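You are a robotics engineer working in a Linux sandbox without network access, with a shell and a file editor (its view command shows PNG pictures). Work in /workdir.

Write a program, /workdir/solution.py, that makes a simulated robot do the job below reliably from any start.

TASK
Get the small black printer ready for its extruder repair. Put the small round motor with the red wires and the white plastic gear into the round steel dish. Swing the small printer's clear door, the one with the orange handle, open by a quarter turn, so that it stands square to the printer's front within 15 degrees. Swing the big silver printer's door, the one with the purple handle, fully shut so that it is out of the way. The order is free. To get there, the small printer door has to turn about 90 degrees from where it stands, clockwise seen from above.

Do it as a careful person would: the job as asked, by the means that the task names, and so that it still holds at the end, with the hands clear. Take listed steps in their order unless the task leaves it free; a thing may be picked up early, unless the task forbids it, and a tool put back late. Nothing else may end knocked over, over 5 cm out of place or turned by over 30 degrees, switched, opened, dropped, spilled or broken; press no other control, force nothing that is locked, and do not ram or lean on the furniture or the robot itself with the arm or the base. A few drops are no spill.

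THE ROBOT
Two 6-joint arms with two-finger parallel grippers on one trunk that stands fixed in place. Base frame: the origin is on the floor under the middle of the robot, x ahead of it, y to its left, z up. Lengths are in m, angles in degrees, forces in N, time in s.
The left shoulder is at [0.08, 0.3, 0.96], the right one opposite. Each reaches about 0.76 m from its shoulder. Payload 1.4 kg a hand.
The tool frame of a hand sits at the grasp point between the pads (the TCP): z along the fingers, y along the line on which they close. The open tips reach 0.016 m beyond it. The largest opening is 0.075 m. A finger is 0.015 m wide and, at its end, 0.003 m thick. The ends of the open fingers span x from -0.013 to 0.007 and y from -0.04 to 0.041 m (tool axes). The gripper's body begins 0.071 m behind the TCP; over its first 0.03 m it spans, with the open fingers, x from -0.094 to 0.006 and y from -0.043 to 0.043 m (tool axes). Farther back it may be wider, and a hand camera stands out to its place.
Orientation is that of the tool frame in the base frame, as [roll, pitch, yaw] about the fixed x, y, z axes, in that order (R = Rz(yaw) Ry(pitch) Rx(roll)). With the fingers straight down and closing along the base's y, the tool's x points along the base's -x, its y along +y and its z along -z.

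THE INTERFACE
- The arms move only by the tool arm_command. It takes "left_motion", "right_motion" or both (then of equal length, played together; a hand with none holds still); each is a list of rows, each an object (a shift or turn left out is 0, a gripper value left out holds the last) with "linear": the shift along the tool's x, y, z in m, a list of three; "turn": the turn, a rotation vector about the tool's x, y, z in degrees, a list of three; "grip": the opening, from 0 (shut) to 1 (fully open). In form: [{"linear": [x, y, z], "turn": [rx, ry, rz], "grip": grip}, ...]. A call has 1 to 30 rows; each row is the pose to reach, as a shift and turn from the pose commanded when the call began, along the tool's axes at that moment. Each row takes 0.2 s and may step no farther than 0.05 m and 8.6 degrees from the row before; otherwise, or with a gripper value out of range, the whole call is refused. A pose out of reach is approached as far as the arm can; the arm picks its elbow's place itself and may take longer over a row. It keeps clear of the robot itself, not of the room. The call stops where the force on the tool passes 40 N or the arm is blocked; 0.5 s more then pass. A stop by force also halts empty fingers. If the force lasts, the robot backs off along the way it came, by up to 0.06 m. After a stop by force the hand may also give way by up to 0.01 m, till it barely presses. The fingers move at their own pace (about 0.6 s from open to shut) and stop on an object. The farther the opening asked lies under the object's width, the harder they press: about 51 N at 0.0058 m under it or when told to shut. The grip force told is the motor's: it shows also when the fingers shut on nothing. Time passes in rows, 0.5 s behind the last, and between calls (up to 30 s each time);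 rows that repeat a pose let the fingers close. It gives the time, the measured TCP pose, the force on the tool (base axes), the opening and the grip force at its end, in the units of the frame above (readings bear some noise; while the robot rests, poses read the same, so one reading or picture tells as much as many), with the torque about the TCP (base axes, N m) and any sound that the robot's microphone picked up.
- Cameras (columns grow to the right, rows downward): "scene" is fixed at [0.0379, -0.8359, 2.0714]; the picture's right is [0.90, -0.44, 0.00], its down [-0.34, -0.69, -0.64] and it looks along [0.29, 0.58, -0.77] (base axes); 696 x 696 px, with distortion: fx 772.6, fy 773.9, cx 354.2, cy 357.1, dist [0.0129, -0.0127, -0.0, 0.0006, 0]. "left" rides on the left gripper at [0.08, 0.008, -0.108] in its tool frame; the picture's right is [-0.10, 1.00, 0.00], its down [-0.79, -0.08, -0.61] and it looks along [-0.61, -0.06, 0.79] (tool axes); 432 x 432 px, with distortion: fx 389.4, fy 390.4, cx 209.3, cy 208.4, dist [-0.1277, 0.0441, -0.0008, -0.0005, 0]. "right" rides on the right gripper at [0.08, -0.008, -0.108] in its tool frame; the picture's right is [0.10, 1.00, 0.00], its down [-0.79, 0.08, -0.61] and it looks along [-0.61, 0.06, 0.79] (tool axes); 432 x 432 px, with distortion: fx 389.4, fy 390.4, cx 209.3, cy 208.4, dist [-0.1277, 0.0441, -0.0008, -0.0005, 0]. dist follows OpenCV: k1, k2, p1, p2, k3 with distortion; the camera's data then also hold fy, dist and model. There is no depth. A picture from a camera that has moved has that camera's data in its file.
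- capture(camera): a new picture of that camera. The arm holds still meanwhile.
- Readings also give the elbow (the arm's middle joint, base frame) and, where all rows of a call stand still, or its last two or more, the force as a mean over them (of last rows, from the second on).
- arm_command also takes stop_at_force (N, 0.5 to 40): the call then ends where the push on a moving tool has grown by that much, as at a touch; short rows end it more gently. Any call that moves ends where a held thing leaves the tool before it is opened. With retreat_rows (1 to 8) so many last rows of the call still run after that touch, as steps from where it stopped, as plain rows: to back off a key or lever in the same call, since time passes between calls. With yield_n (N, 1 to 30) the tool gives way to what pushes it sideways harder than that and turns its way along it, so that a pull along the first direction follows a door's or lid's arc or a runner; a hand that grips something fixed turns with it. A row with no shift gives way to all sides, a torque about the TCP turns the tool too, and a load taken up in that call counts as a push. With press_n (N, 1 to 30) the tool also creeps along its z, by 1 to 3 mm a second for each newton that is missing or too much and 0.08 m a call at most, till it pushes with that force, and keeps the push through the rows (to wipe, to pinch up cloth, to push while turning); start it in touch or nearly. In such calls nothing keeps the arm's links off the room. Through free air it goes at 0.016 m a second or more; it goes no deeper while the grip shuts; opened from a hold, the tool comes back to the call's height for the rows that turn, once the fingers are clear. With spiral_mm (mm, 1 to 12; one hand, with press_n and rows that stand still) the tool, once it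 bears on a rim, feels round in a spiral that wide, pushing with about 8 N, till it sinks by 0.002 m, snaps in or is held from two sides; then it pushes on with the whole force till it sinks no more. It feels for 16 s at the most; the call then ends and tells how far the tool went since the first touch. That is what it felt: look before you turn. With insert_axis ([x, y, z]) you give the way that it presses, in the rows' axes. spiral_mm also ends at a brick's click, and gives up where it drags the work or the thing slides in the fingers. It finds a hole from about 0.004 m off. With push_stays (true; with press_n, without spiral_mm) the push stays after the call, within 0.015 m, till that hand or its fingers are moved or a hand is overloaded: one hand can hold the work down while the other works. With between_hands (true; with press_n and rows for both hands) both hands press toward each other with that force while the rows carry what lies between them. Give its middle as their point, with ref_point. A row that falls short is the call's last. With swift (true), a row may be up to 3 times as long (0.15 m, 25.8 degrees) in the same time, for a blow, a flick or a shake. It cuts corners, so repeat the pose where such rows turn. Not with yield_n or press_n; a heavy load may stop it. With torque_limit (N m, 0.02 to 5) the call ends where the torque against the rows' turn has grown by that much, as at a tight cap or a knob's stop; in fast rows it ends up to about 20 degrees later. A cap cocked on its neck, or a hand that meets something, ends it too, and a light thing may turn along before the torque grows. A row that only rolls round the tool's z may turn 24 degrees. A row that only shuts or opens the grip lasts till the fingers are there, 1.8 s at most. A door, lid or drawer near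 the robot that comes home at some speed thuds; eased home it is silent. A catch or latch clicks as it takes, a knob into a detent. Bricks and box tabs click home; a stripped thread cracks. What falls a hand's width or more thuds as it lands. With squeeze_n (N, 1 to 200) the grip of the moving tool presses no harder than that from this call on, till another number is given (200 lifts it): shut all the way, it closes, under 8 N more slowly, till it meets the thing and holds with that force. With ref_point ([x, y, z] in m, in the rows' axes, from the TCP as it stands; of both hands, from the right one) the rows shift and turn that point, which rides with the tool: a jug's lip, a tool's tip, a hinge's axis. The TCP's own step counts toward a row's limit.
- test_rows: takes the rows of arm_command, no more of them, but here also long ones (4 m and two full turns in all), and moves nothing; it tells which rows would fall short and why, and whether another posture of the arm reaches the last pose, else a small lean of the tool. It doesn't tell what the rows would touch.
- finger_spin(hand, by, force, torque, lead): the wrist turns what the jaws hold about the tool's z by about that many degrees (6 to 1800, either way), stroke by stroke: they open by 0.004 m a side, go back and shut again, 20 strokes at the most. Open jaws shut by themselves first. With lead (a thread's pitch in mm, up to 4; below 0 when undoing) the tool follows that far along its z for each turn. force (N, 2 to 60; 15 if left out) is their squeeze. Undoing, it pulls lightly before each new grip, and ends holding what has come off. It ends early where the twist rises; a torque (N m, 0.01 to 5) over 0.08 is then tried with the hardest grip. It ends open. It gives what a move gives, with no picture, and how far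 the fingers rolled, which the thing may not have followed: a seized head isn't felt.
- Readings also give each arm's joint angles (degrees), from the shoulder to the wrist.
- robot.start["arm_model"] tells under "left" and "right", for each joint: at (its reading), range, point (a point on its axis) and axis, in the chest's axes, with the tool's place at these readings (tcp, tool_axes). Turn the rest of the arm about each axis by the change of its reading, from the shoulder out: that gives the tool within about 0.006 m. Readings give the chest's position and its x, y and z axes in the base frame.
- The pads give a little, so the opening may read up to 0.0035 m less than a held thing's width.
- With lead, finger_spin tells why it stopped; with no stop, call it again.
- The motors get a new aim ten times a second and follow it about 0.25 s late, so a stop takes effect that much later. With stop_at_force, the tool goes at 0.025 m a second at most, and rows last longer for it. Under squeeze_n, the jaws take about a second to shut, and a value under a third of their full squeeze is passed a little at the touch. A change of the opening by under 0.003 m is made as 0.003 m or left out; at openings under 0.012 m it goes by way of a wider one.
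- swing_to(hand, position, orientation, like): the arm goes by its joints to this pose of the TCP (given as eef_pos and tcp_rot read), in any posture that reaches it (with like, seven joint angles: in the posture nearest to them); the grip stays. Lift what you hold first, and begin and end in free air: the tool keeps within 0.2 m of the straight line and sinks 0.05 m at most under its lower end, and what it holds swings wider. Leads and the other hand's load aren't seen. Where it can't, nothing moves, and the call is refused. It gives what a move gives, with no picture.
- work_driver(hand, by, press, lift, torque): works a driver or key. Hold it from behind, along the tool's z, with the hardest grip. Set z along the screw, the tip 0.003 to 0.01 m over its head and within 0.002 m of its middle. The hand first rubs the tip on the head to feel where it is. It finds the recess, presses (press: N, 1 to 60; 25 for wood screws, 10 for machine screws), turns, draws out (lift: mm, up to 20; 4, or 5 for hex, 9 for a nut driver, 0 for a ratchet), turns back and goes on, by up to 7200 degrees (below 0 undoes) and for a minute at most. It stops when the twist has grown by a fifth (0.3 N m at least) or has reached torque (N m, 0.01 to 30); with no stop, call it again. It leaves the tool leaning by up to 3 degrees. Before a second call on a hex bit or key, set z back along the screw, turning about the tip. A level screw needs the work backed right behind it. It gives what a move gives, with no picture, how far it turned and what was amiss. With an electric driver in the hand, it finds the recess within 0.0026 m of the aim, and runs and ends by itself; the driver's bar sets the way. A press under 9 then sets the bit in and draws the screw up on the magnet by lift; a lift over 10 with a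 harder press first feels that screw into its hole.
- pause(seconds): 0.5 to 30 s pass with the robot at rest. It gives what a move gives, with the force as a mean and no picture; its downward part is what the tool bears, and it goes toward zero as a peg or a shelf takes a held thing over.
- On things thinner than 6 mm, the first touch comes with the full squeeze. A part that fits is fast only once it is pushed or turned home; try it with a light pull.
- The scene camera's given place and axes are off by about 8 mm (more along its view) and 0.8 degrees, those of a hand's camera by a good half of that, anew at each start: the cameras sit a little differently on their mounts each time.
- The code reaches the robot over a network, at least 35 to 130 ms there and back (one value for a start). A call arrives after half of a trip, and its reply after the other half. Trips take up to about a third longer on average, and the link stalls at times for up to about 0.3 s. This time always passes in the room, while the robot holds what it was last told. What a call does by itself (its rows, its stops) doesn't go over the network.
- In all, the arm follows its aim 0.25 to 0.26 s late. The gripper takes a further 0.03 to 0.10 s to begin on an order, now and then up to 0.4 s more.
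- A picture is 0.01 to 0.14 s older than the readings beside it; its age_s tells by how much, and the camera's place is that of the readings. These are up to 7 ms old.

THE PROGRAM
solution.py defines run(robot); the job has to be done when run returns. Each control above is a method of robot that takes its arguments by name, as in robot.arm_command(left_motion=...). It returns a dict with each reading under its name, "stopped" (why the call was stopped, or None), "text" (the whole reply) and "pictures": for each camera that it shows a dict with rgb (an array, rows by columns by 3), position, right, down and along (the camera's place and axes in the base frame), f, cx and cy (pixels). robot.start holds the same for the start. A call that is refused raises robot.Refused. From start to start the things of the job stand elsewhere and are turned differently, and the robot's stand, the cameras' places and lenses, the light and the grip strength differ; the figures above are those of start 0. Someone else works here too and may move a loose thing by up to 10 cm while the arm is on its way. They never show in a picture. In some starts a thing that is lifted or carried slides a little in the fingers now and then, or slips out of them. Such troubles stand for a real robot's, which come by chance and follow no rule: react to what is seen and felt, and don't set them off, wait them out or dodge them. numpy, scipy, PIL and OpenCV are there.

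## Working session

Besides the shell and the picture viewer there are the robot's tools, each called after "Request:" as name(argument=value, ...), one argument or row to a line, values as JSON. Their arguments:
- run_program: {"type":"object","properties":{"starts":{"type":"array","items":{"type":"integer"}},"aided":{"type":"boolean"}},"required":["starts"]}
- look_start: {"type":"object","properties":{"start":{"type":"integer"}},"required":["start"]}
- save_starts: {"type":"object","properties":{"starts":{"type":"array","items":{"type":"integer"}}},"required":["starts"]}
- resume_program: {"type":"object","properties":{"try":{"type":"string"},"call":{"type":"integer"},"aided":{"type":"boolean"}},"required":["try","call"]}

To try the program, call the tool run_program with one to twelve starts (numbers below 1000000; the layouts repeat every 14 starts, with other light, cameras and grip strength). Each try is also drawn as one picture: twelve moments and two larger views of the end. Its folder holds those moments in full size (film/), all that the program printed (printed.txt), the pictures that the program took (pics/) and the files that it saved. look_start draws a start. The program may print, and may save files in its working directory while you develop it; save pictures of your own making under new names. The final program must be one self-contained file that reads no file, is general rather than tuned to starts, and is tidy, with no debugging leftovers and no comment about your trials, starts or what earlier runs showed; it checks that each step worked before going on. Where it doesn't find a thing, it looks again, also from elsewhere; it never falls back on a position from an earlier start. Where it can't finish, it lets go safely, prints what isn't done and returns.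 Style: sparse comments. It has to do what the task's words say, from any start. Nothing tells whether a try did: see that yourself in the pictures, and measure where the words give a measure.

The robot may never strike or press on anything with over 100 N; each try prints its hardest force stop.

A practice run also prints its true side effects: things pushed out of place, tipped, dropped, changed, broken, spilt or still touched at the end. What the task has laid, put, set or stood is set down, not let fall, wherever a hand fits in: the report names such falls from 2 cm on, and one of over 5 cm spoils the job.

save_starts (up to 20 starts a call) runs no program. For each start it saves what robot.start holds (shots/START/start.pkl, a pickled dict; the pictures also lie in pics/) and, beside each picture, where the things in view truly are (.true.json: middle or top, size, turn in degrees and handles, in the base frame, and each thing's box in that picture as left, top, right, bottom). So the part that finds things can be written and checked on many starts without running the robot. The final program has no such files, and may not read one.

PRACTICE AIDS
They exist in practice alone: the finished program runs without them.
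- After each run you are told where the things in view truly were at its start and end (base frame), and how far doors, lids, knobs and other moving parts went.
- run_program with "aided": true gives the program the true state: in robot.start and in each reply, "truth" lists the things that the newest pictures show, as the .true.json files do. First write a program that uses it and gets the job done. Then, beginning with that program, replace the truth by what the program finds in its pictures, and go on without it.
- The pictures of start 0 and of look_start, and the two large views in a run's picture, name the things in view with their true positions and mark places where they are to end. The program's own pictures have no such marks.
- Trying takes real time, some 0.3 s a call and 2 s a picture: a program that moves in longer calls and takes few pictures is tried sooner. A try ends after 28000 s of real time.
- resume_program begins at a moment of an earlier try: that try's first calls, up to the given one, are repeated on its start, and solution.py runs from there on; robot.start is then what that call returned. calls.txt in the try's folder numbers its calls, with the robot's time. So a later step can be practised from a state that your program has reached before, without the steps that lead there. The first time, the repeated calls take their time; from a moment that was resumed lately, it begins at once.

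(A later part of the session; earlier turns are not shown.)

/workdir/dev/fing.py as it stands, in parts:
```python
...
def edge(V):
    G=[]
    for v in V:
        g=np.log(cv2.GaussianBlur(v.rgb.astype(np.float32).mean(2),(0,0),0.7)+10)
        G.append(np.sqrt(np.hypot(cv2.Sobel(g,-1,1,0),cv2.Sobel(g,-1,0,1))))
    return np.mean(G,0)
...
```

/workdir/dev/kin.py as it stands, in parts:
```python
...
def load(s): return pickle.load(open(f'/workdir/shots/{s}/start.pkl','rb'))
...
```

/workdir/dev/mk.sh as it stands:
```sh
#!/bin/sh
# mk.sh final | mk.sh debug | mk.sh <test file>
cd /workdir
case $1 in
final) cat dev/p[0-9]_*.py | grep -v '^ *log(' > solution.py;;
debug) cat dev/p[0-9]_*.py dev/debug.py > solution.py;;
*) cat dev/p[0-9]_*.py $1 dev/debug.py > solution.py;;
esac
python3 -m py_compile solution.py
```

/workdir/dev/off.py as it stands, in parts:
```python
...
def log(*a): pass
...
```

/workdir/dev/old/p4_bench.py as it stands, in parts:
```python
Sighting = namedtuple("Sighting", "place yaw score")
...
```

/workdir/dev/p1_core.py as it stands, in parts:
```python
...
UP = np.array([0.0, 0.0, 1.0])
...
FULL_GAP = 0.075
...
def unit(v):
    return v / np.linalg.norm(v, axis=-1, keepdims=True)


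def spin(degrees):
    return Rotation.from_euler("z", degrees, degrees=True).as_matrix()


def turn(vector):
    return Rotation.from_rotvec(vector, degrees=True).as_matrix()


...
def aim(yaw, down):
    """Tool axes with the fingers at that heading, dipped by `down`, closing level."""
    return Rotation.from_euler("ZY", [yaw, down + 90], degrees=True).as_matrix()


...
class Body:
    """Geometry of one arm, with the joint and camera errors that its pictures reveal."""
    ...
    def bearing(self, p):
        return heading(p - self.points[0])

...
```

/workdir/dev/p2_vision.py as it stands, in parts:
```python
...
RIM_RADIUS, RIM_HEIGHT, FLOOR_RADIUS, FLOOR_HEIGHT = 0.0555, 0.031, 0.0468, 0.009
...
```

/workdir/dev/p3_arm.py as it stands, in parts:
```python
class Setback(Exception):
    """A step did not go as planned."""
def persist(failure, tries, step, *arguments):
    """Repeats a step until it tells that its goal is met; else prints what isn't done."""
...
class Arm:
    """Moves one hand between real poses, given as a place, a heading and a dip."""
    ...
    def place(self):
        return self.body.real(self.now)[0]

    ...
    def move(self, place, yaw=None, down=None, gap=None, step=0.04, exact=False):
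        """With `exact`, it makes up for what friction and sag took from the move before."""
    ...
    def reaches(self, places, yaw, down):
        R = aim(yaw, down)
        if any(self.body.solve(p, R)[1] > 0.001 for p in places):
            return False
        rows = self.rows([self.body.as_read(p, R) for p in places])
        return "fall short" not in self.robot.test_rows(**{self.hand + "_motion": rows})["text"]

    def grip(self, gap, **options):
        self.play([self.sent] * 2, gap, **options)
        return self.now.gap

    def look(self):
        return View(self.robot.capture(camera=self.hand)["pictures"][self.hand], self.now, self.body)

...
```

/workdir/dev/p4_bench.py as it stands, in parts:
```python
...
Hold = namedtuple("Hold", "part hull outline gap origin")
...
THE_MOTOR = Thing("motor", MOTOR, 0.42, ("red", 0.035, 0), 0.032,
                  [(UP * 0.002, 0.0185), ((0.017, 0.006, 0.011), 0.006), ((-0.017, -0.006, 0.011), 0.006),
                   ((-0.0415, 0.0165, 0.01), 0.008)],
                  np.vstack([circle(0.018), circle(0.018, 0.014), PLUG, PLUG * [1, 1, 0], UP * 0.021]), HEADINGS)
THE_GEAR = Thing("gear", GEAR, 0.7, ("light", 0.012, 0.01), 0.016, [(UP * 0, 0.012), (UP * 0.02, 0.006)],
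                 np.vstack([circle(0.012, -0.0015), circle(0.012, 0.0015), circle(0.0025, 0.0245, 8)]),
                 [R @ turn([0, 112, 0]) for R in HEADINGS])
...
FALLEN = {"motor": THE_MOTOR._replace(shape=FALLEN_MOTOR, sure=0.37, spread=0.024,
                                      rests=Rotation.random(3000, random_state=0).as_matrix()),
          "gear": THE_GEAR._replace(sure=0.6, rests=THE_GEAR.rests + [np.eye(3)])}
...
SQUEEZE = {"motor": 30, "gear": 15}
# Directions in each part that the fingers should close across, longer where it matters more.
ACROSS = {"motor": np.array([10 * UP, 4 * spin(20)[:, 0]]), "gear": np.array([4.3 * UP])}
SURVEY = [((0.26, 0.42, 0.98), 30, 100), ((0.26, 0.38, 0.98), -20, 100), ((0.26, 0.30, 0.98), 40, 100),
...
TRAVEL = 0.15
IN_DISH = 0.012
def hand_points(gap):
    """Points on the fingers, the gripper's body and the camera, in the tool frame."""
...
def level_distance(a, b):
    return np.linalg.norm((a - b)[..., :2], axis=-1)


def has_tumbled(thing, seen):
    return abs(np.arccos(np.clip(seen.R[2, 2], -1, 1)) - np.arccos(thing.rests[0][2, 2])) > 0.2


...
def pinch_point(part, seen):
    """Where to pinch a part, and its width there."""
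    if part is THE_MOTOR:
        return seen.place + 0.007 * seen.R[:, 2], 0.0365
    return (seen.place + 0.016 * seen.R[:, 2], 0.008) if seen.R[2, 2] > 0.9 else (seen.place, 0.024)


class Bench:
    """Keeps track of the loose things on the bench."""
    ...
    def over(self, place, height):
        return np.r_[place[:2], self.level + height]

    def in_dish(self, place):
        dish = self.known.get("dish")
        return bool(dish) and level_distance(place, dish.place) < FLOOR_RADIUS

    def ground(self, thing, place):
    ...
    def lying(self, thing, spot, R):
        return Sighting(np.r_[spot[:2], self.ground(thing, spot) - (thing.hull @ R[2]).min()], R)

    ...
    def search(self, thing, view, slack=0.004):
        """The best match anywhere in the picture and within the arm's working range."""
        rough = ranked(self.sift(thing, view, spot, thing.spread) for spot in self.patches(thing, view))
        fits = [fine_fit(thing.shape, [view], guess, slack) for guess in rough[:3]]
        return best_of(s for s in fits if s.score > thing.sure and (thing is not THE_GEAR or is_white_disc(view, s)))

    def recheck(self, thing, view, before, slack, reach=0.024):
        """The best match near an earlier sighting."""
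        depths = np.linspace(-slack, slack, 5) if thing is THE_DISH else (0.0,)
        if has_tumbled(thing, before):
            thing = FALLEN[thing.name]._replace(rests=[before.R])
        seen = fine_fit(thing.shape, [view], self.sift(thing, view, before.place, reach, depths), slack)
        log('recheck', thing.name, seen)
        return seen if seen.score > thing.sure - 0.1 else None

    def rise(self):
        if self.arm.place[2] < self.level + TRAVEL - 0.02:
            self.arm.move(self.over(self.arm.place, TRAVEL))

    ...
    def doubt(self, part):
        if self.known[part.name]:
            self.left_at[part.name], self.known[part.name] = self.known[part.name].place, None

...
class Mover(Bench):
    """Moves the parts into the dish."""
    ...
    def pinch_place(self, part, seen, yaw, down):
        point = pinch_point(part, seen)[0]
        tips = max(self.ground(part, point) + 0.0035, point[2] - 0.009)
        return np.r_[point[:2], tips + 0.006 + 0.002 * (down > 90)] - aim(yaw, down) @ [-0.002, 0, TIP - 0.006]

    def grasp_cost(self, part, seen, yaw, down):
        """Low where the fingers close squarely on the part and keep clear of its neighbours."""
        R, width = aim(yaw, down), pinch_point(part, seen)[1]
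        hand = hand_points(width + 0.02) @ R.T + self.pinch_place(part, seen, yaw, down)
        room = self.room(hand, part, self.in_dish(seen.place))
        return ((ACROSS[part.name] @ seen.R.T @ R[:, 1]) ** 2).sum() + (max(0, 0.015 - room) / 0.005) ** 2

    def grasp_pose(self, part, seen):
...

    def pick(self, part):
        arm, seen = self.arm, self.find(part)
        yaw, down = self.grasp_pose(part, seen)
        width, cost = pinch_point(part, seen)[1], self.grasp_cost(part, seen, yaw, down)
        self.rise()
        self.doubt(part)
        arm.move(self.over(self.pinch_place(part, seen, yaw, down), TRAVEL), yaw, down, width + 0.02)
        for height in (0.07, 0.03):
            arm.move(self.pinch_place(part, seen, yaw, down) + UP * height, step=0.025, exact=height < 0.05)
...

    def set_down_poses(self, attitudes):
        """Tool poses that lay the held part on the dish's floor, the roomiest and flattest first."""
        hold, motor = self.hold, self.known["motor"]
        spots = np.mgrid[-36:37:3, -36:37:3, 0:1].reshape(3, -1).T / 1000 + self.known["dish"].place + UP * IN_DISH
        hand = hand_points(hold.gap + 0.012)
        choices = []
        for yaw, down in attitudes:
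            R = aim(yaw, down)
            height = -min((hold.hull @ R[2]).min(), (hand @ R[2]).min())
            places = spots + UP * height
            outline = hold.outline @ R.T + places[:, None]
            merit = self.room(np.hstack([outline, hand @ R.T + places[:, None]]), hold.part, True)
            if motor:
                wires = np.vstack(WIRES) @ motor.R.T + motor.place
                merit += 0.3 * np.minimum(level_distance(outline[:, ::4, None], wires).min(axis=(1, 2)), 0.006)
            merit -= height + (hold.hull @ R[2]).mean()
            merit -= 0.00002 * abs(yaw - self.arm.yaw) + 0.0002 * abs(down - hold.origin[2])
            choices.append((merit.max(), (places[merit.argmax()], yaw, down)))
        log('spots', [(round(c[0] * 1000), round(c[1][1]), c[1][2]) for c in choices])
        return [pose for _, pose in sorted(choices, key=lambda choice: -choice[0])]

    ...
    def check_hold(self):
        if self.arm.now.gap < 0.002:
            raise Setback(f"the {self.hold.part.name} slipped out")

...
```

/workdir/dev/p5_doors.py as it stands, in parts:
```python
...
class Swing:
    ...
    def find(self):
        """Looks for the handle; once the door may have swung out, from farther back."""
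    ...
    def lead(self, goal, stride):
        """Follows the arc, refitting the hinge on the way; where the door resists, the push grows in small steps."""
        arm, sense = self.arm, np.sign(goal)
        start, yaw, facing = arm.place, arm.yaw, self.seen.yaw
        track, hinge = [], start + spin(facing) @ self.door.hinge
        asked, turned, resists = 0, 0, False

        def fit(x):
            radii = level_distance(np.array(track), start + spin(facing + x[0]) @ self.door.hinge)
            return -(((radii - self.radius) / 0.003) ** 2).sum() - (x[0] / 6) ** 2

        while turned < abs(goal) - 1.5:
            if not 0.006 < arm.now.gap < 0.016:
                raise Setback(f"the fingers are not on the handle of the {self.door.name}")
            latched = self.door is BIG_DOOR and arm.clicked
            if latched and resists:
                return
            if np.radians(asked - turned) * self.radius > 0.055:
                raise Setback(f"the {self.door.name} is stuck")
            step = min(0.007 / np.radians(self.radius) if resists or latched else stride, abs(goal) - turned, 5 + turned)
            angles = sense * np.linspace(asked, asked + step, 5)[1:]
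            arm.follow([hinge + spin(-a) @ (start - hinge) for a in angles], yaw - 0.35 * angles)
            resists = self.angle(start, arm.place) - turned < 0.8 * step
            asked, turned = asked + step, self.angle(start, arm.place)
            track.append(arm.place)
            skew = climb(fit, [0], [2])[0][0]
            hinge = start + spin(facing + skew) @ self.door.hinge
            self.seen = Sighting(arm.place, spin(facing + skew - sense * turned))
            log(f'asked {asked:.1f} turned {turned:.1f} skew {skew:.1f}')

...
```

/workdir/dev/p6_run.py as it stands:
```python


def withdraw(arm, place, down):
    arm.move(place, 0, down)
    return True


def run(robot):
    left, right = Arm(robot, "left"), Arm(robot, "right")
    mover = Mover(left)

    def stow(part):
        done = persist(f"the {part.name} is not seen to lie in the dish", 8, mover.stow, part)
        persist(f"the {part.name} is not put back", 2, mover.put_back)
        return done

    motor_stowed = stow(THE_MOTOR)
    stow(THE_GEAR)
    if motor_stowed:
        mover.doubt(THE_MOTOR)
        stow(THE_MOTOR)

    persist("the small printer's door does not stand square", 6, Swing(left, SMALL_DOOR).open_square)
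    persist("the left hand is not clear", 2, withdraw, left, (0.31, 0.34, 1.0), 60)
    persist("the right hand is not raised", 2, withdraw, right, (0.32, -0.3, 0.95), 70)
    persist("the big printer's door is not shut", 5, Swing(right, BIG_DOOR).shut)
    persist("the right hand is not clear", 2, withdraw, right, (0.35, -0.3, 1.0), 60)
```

```bash
cd /workdir && cp dev/p4_bench.py dev/old/p4_before_nudge.py && python3 - <<'E'
p='dev/p4_bench.py'; s=open(p).read()
def rep(a,b):
    global s
    assert s.count(a)==1,(s.count(a),a)
    s=s.replace(a,b)
rep('''"gear": np.array([4.3 * UP])}''','''"gear": np.array([9 * UP])}''')
rep('''    def in_dish(self, place):
        dish = self.known.get("dish")
        return bool(dish) and level_distance(place, dish.place) < FLOOR_RADIUS
''','''    def near_dish(self, place, radius=0.1):
        dish = self.known.get("dish")
        return bool(dish) and level_distance(place, dish.place) < radius

    def in_dish(self, place):
        return self.near_dish(place, FLOOR_RADIUS)
''')
rep('''        if has_tumbled(thing, before):
            thing = FALLEN''','''        if thing.name in FALLEN and (has_tumbled(thing, before) or self.near_dish(before.place)):
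            thing = FALLEN''')
rep('''    def grasp_cost(self, part, seen, yaw, down):
        """Low where the fingers close squarely on the part and keep clear of its neighbours."""
        R, width = aim(yaw, down), pinch_point(part, seen)[1]
        hand = hand_points(width + 0.02) @ R.T + self.pinch_place(part, seen, yaw, down)
''','''    def opening(self, part, seen):
        return pinch_point(part, seen)[1] + (0.012 if self.near_dish(seen.place) else 0.02)

    def grasp_cost(self, part, seen, yaw, down):
        """Low where the fingers close squarely on the part and keep clear of its neighbours."""
        R = aim(yaw, down)
        hand = hand_points(self.opening(part, seen)) @ R.T + self.pinch_place(part, seen, yaw, down)
''')
a=s.index('    def pick(self, part):'); b=s.index('    def set_down_poses')
s=s[:a]+'''    def nudge(self, part, seen):
        """Pushes a part out from beside the dish, away from the bench's near edge."""
        arm, choices = self.arm, []
        for swing, sense, side in product(range(-100, 101, 10), (-1, 1), (-0.006, 0, 0.006)):
            yaw = arm.body.bearing(seen.place) + swing
            path = [self.pinch_place(part, seen, yaw, 90) + spin(yaw) @ [sense * along, side, 0]
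                    for along in np.linspace(-0.045, 0.04, 8)]
            room = self.room(hand_points(0.008) @ aim(yaw, 90).T + np.array(path)[:, None], part)
            merit = min(room.min(), 0.004) + 0.2 * min(room[-1], 0.04) + 0.1 * np.hypot(*path[-1][:2]) - 0.3 * abs(side)
            choices.append((merit, yaw, path[0], path[-1]))
        for _, yaw, start, end in sorted(choices, key=lambda choice: -choice[0])[:20]:
            if arm.reaches([self.over(start, TRAVEL), start, end], yaw, 90):
                log('nudge', round(yaw), start * 1000, end * 1000)
                arm.move(self.over(start, TRAVEL), yaw, 90, 0.008)
                for height in (0.04, 0.012, 0):
                    arm.move(start + UP * height, step=0.02, exact=height < 0.04)
                arm.move(end, step=0.008, exact=True)
                arm.move(end + UP * 0.04, step=0.015)
                self.rise()
                arm.grip(FULL_GAP)
                return

    def approach(self, part, seen, yaw, down):
        """Comes down over a part and measures it again on the way."""
        arm, cost = self.arm, self.grasp_cost(part, seen, yaw, down)
        arm.move(self.over(self.pinch_place(part, seen, yaw, down), TRAVEL), yaw, down, self.opening(part, seen))
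        for height in (0.07, 0.03):
            arm.move(self.pinch_place(part, seen, yaw, down) + UP * height, step=0.025, exact=height < 0.05)
            view = arm.look()
            now = self.recheck(part, view, seen, 0.008 if part is THE_MOTOR else 0.002)
            if not now or level_distance(now.place, seen.place) > 0.02 or (
                    self.grasp_cost(part, now, yaw, down) > 1.5 * cost + 5):
                self.known[part.name] = now or self.search(part, view)
                raise Setback(f"the {part.name} is not where it was")
            if part is THE_MOTOR:
                self.level += 0.5 * (now.place[2] - 0.001 - self.lying(part, now.place, now.R).place[2])
            seen = now
        target = self.pinch_place(part, seen, yaw, down)
        arm.move(target + UP * 0.012, step=0.012, exact=True)
        if arm.move(target, step=0.012, exact=True) > 0.003:
            arm.move(target, exact=True)
        log('miss', (arm.place - target) * 1000)
        return seen

    def pick(self, part):
        arm, seen = self.arm, self.find(part)
        yaw, down = self.grasp_pose(part, seen)
        self.rise()
        self.doubt(part)
        if self.near_dish(seen.place) and not self.in_dish(seen.place) and not has_tumbled(part, seen) and (
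                self.grasp_cost(part, seen, yaw, down) > 14):
            self.nudge(part, seen)
            raise Setback(f"the {part.name} lies too near the dish")
        seen = self.approach(part, seen, yaw, down)
        (point, width), R = pinch_point(part, seen), aim(yaw, down)
        try:
            gap = arm.grip(0, squeeze_n=SQUEEZE[part.name])
            if gap < 0.002 or abs(gap - width - 0.001) > 0.011:
                raise Setback(f"the fingers missed the {part.name}")
        except Setback:
            arm.grip(self.opening(part, seen))
            raise
        centred = seen.place - R[:, 1] * ((point - arm.place) @ R[:, 1])
        hull, outline = ((points @ seen.R.T + centred - arm.place) @ R for points in (part.hull, part.shape.points))
        self.hold = Hold(part, hull, np.vstack([hull, outline]), gap, (arm.place, yaw, down))

'''+s[b:]
rep('''            if motor:
                wires''','''            if hold.part is THE_MOTOR:
                # Off to one side, it leaves room for the gear.
                merit = np.minimum(merit, 0.005) + 0.1 * level_distance(places, dish.place)
            elif motor:
                wires''')
rep('''        hold, motor = self.hold, self.known["motor"]
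        spots = np.mgrid[-36:37:3, -36:37:3, 0:1].reshape(3, -1).T / 1000 + self.known["dish"].place + UP * IN_DISH
''','''        hold, motor, dish = self.hold, self.known["motor"], self.known["dish"]
        spots = np.mgrid[-36:37:3, -36:37:3, 0:1].reshape(3, -1).T / 1000 + dish.place + UP * IN_DISH
''')
open(p,'w').write(s)
p='dev/p5_doors.py'; s=open(p).read()
rep("np.linspace(asked, asked + step, 5)[1:]","np.linspace(asked, asked + step, 9)[1:]")
open(p,'w').write(s)
p='dev/p6_run.py'; s=open(p).read()
rep('in the dish", 8,','in the dish", 10,')
open(p,'w').write(s)
E
cat > tmp/m1.py <<'E'
exec(open('/workdir/dev/off.py').read())
class A: pass
st=pickle.load(open('/workdir/shots/0/start.pkl','rb'))
a=A(); a.body=Body(st,'left'); a.yaw=0; a.reaches=lambda *x:True
m=Mover(a); m.level=0.75
dish=Sighting(np.array([0.35,0.2,0.75]),np.eye(3))
def held(part,seen):
    yaw,down=m.grasp_pose(part,seen); R=aim(yaw,down); p=m.pinch_place(part,seen,yaw,down); a.yaw=yaw
    hull,outline=((pts@seen.R.T+seen.place-p)@R for pts in (part.hull,part.shape.points))
    m.hold=Hold(part,hull,np.vstack([hull,outline]),pinch_point(part,seen)[1]-0.001,(p,yaw,down)); return p,yaw,down
for myaw in range(0,360,45):
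    m.known={'dish':dish,'glue stick':None,'gear':None,'motor':None}
    seen=m.lying(THE_MOTOR,np.array([0.47,0.1,0]),spin(myaw)); p,yaw,down=held(THE_MOTOR,seen)
    b=a.body.bearing(dish.place)
    att=lambda:[(y,d) for y in a.yaw+np.arange(-180,181,20) if abs(y-b)<105 for d in (down,)]
    q,y,d=m.set_down_poses(att())[0]
    mot=Sighting(q+spin(y-yaw)@(seen.place-p),spin(myaw+y-yaw)); m.known['motor']=mot
    r1=m.room(np.vstack([m.hold.outline,hand_points(m.hold.gap+0.012)])@aim(y,d).T+q,THE_MOTOR,True)
    out=[]
    for gy in (0,180):
        seen=m.lying(THE_GEAR,np.array([0.25,0.35,0]),spin(gy)@turn([0,112,0])); p,yaw,down=held(THE_GEAR,seen)
        q,y,d=m.set_down_poses(att())[0]
        out.append(round(1000*m.room(np.vstack([m.hold.outline,hand_points(m.hold.gap+0.012)])@aim(y,d).T+q,THE_GEAR,True),1))
    print(myaw,'offset',round(1000*level_distance(mot.place,dish.place),1),((mot.place-dish.place)@mot.R*1000)[:2],'room',round(r1*1000,1),'gear room',out)
E
python3 tmp/m1.py; sed -i 's/merit = np.minimum(merit, 0.005) + 0.1 \* level/merit = np.minimum(merit, 0.05) + 0.0 * level/' dev/p4_bench.py; python3 tmp/m1.py;  sed -i 's/merit = np.minimum(merit, 0.05) + 0.0 \* level/merit = np.minimum(merit, 0.005) + 0.1 * level/' dev/p4_bench.py
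```

```text
0 offset 14.1 [13.9 -2.3] room 5.0 gear room [np.float64(0.0), np.float64(2.5)]
45 offset 20.0 [19.4 -5.1] room 5.3 gear room [np.float64(-0.3), np.float64(2.9)]
90 offset 20.2 [19.1 -6.7] room 5.2 gear room [np.float64(1.2), np.float64(2.3)]
135 offset 19.9 [19.3 -4.9] room 6.0 gear room [np.float64(3.3), np.float64(2.9)]
180 offset 20.2 [19.1 -6.7] room 5.2 gear room [np.float64(2.2), np.float64(2.7)]
225 offset 13.4 [  6.1 -11.9] room 5.2 gear room [np.float64(5.5), np.float64(0.4)]
270 offset 14.1 [13.9 -2.3] room 5.0 gear room [np.float64(1.7), np.float64(2.3)]
315 offset 13.5 [  6.1 -12.1] room 5.0 gear room [np.float64(5.8), np.float64(2.9)]
0 offset 11.5 [ 7.9 -8.3] room 5.5 gear room [np.float64(3.5), np.float64(2.1)]
45 offset 14.9 [13.  -7.2] room 8.6 gear room [np.float64(0.0), np.float64(2.9)]
90 offset 14.7 [13.1 -6.7] room 9.3 gear room [np.float64(0.2), np.float64(2.3)]
135 offset 14.7 [13. -7.] room 9.3 gear room [np.float64(3.9), np.float64(2.3)]
180 offset 14.7 [13.1 -6.7] room 9.3 gear room [np.float64(3.7), np.float64(1.0)]
225 offset 12.5 [12.4 -1.3] room 5.5 gear room [np.float64(1.6), np.float64(2.9)]
270 offset 11.5 [ 7.9 -8.3] room 5.5 gear room [np.float64(5.2), np.float64(0.3)]
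315 offset 10.0 [ 8.3 -5.7] room 5.5 gear room [np.float64(4.4), np.float64(2.3)]
```

```bash
cd /workdir && python3 - <<'E'
p='dev/p4_bench.py'; s=open(p).read()
def rep(a,b):
    global s
    assert s.count(a)==1,(s.count(a),a)
    s=s.replace(a,b)
rep('''            if hold.part is THE_MOTOR:
                # Off to one side, it leaves room for the gear.
                merit = np.minimum(merit, 0.005) + 0.1 * level_distance(places, dish.place)
            elif motor:
''','''            if motor:
''')
open(p,'w').write(s)
E
cat > tmp/m2.py <<'E'
exec(open('/workdir/tmp/m1.py').read().split('for myaw')[0])
m.known={'dish':dish,'glue stick':None,'gear':None,'motor':None}
for part in (THE_GEAR,THE_MOTOR):
  for r in (0.06,0.068,0.075,0.082,0.09,0.1,0.11):
    row=[]
    for rel in (0,30,60,90,120,150,180):
        ang=135 if part is THE_GEAR else -45
        R=spin(ang+rel)@(turn([0,112,0]) if part is THE_GEAR else np.eye(3))
        seen=m.lying(part,dish.place+spin(ang)@[r,0,0],R)
        y,d=m.grasp_pose(part,seen)
        ref=ang+rel+(0 if part is THE_GEAR else 20)
        room=m.room(hand_points(m.opening(part,seen))@aim(y,d).T+m.pinch_place(part,seen,y,d),part)
        row.append('%4.1f/%3.0f/%3d/%3.0f'%(m.grasp_cost(part,seen,y,d),(y-ref+90)%180-90,d,room*1000))
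    print(part.name,r,*row,sep=' | ')
E
python3 tmp/m2.py
```

```text
gear | 0.06 | 22.4/  2/ 80/ -9 | 34.9/-13/ 80/-13 | 49.5/ -3/ 80/-20 | 43.5/  7/ 90/-18 | 41.1/  7/120/-17 | 34.3/ 12/ 80/-13 | 22.4/  2/ 80/ -9
gear | 0.068 | 14.8/ -2/ 80/ -4 | 24.7/ -7/ 80/ -9 | 37.5/ -2/ 80/-16 | 25.1/  3/ 90/-10 | 26.3/  3/105/-11 | 21.7/ -7/105/ -8 | 14.8/ -2/ 80/ -4
gear | 0.075 |  8.8/ -1/ 80/  0 | 16.9/ -6/ 80/ -5 | 27.2/  9/ 90/-10 | 15.2/ -1/ 90/ -4 | 14.0/  4/105/ -3 | 10.6/ -6/105/ -1 |  8.8/ -1/ 80/  0
gear | 0.082 |  4.0/ -0/ 80/  5 | 10.6/ -5/ 80/ -1 | 16.1/  5/ 80/ -5 |  6.9/ -0/ 90/  2 |  5.7/  5/105/  4 |  5.0/ -5/ 90/  5 |  4.0/ -0/ 80/  5
gear | 0.09 |  0.9/  1/ 80/ 10 |  4.9/ -4/ 80/  4 |  7.7/  1/ 80/  1 |  1.7/  1/ 90/  9 |  0.7/  1/105/ 11 |  0.8/ -4/ 90/ 12 |  0.9/  1/ 80/ 10
gear | 0.1 |  0.5/  2/ 90/ 12 |  1.3/  2/ 80/ 10 |  1.8/  2/ 80/  9 |  0.1/ -3/ 90/ 16 |  0.2/ -3/ 90/ 14 |  0.1/ -3/ 90/ 21 |  0.5/  2/ 90/ 12
gear | 0.11 |  0.0/ -1/ 90/ 18 |  1.1/ -1/ 90/ 10 |  1.0/  4/ 90/ 11 |  0.0/ -1/ 90/ 19 |  0.0/ -1/ 90/ 18 |  0.0/ -1/ 90/ 29 |  0.0/ -1/ 90/ 18
motor | 0.06 | 13.3/-18/ 90/ -2 | 20.7/-48/ 90/ -2 | 27.1/-78/ 90/ -2 | 26.2/ 67/ 90/ -3 | 18.4/ 37/ 90/ -3 | 12.5/ 12/ 90/ -2 | 13.3/-18/ 90/ -2
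motor | 0.068 |  5.4/-19/ 90/  5 | 12.8/-49/ 90/  5 | 19.1/-79/ 90/  5 | 18.1/ 66/ 90/  4 | 10.2/ 36/ 90/  4 |  4.4/ 11/ 90/  5 |  5.4/-19/ 90/  5
motor | 0.075 |  2.1/-19/ 90/ 12 |  8.7/-39/ 90/  7 | 15.8/-79/ 90/ 12 | 14.1/ 61/ 90/  8 |  6.1/ 31/ 90/  8 |  1.0/ 11/ 90/ 12 |  2.1/-19/ 90/ 12
motor | 0.082 |  0.5/ -4/ 90/ 12 |  5.0/-29/ 90/ 10 | 13.0/-59/ 90/ 10 | 10.4/ 46/ 90/  8 |  2.9/ 21/ 90/ 10 |  0.0/  1/ 90/ 14 |  0.5/ -4/ 90/ 12
motor | 0.09 |  0.0/  0/ 90/ 17 |  2.3/-20/ 90/ 12 |  5.7/ 10/ 90/  4 |  3.8/ 15/105/  7 |  0.9/ 10/ 90/ 12 |  0.0/  0/ 90/ 21 |  0.0/  0/ 90/ 17
motor | 0.1 |  0.0/ -0/ 90/ 26 |  0.2/ -5/ 90/ 14 |  1.3/ -0/ 90/  9 |  1.3/ -0/ 90/  9 |  0.0/ -0/ 90/ 16 |  0.0/ -0/ 90/ 30 |  0.0/ -0/ 90/ 26
motor | 0.11 |  0.0/ -1/ 90/ 35 |  0.0/ -1/ 90/ 18 |  0.1/ -1/ 90/ 14 |  0.1/  4/ 90/ 14 |  0.0/ -1/ 90/ 22 |  0.0/ -1/ 90/ 39 |  0.0/ -1/ 90/ 35
```

```bash
cd /workdir && sed -i 's/self.grasp_cost(part, seen, yaw, down) > 14)/self.grasp_cost(part, seen, yaw, down) > 12)/' dev/p4_bench.py && cat > dev/t10.py <<'E'


_carry = Mover.carry
_dropped = {}
NAMES = {'motor': 'small round motor', 'gear': 'white gear'}
def _slip(self, place, yaw, down):
    name = self.hold.part.name
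    rng = _dropped.setdefault('rng', np.random.default_rng(int(abs(self.arm.body.mount[0]) * 1e7) + 1))
    if _dropped.get(name, 0) >= 1:
        return _carry(self, place, yaw, down)
    _dropped[name] = _dropped.get(name, 0) + 1
    d = self.known['dish'].place
    u = spin(rng.uniform(-15, 15)) @ unit((self.hold.origin[0] - d) * [1, 1, 0])
    off = rng.uniform(0.055, 0.08)
    L = self.arm
    _carry(self, d + u * off, L.body.bearing(d) + rng.uniform(-70, 70), down)
    log('DROP', name, 'off', round(off * 1000))
    L.grip(L.now.gap + 0.012)
    L.grip(0)
    self.check_hold()
Mover.carry = _slip
_study = Bench.study
def _told(self, part, spot):
    found = _study(self, part, spot)
    T = self.arm.robot.truth
    t, d = T.get(NAMES[part.name]), T.get('steel parts dish')
    log('TRUTH', part.name, found, t and (t['centre'], t['yaw'], t['tilt'], 'r', round(1000 * level_distance(np.array(t['centre']), np.array(d['centre'])))))
    return found
Bench.study = _told
def run(robot):
    mover = Mover(Arm(robot, 'left'))
    for part in (THE_MOTOR, THE_GEAR):
        persist(part.name, 10, mover.stow, part)
        persist('put back', 2, mover.put_back)
E
dev/mk.sh dev/t10.py && echo ok
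```

```text
ok
```

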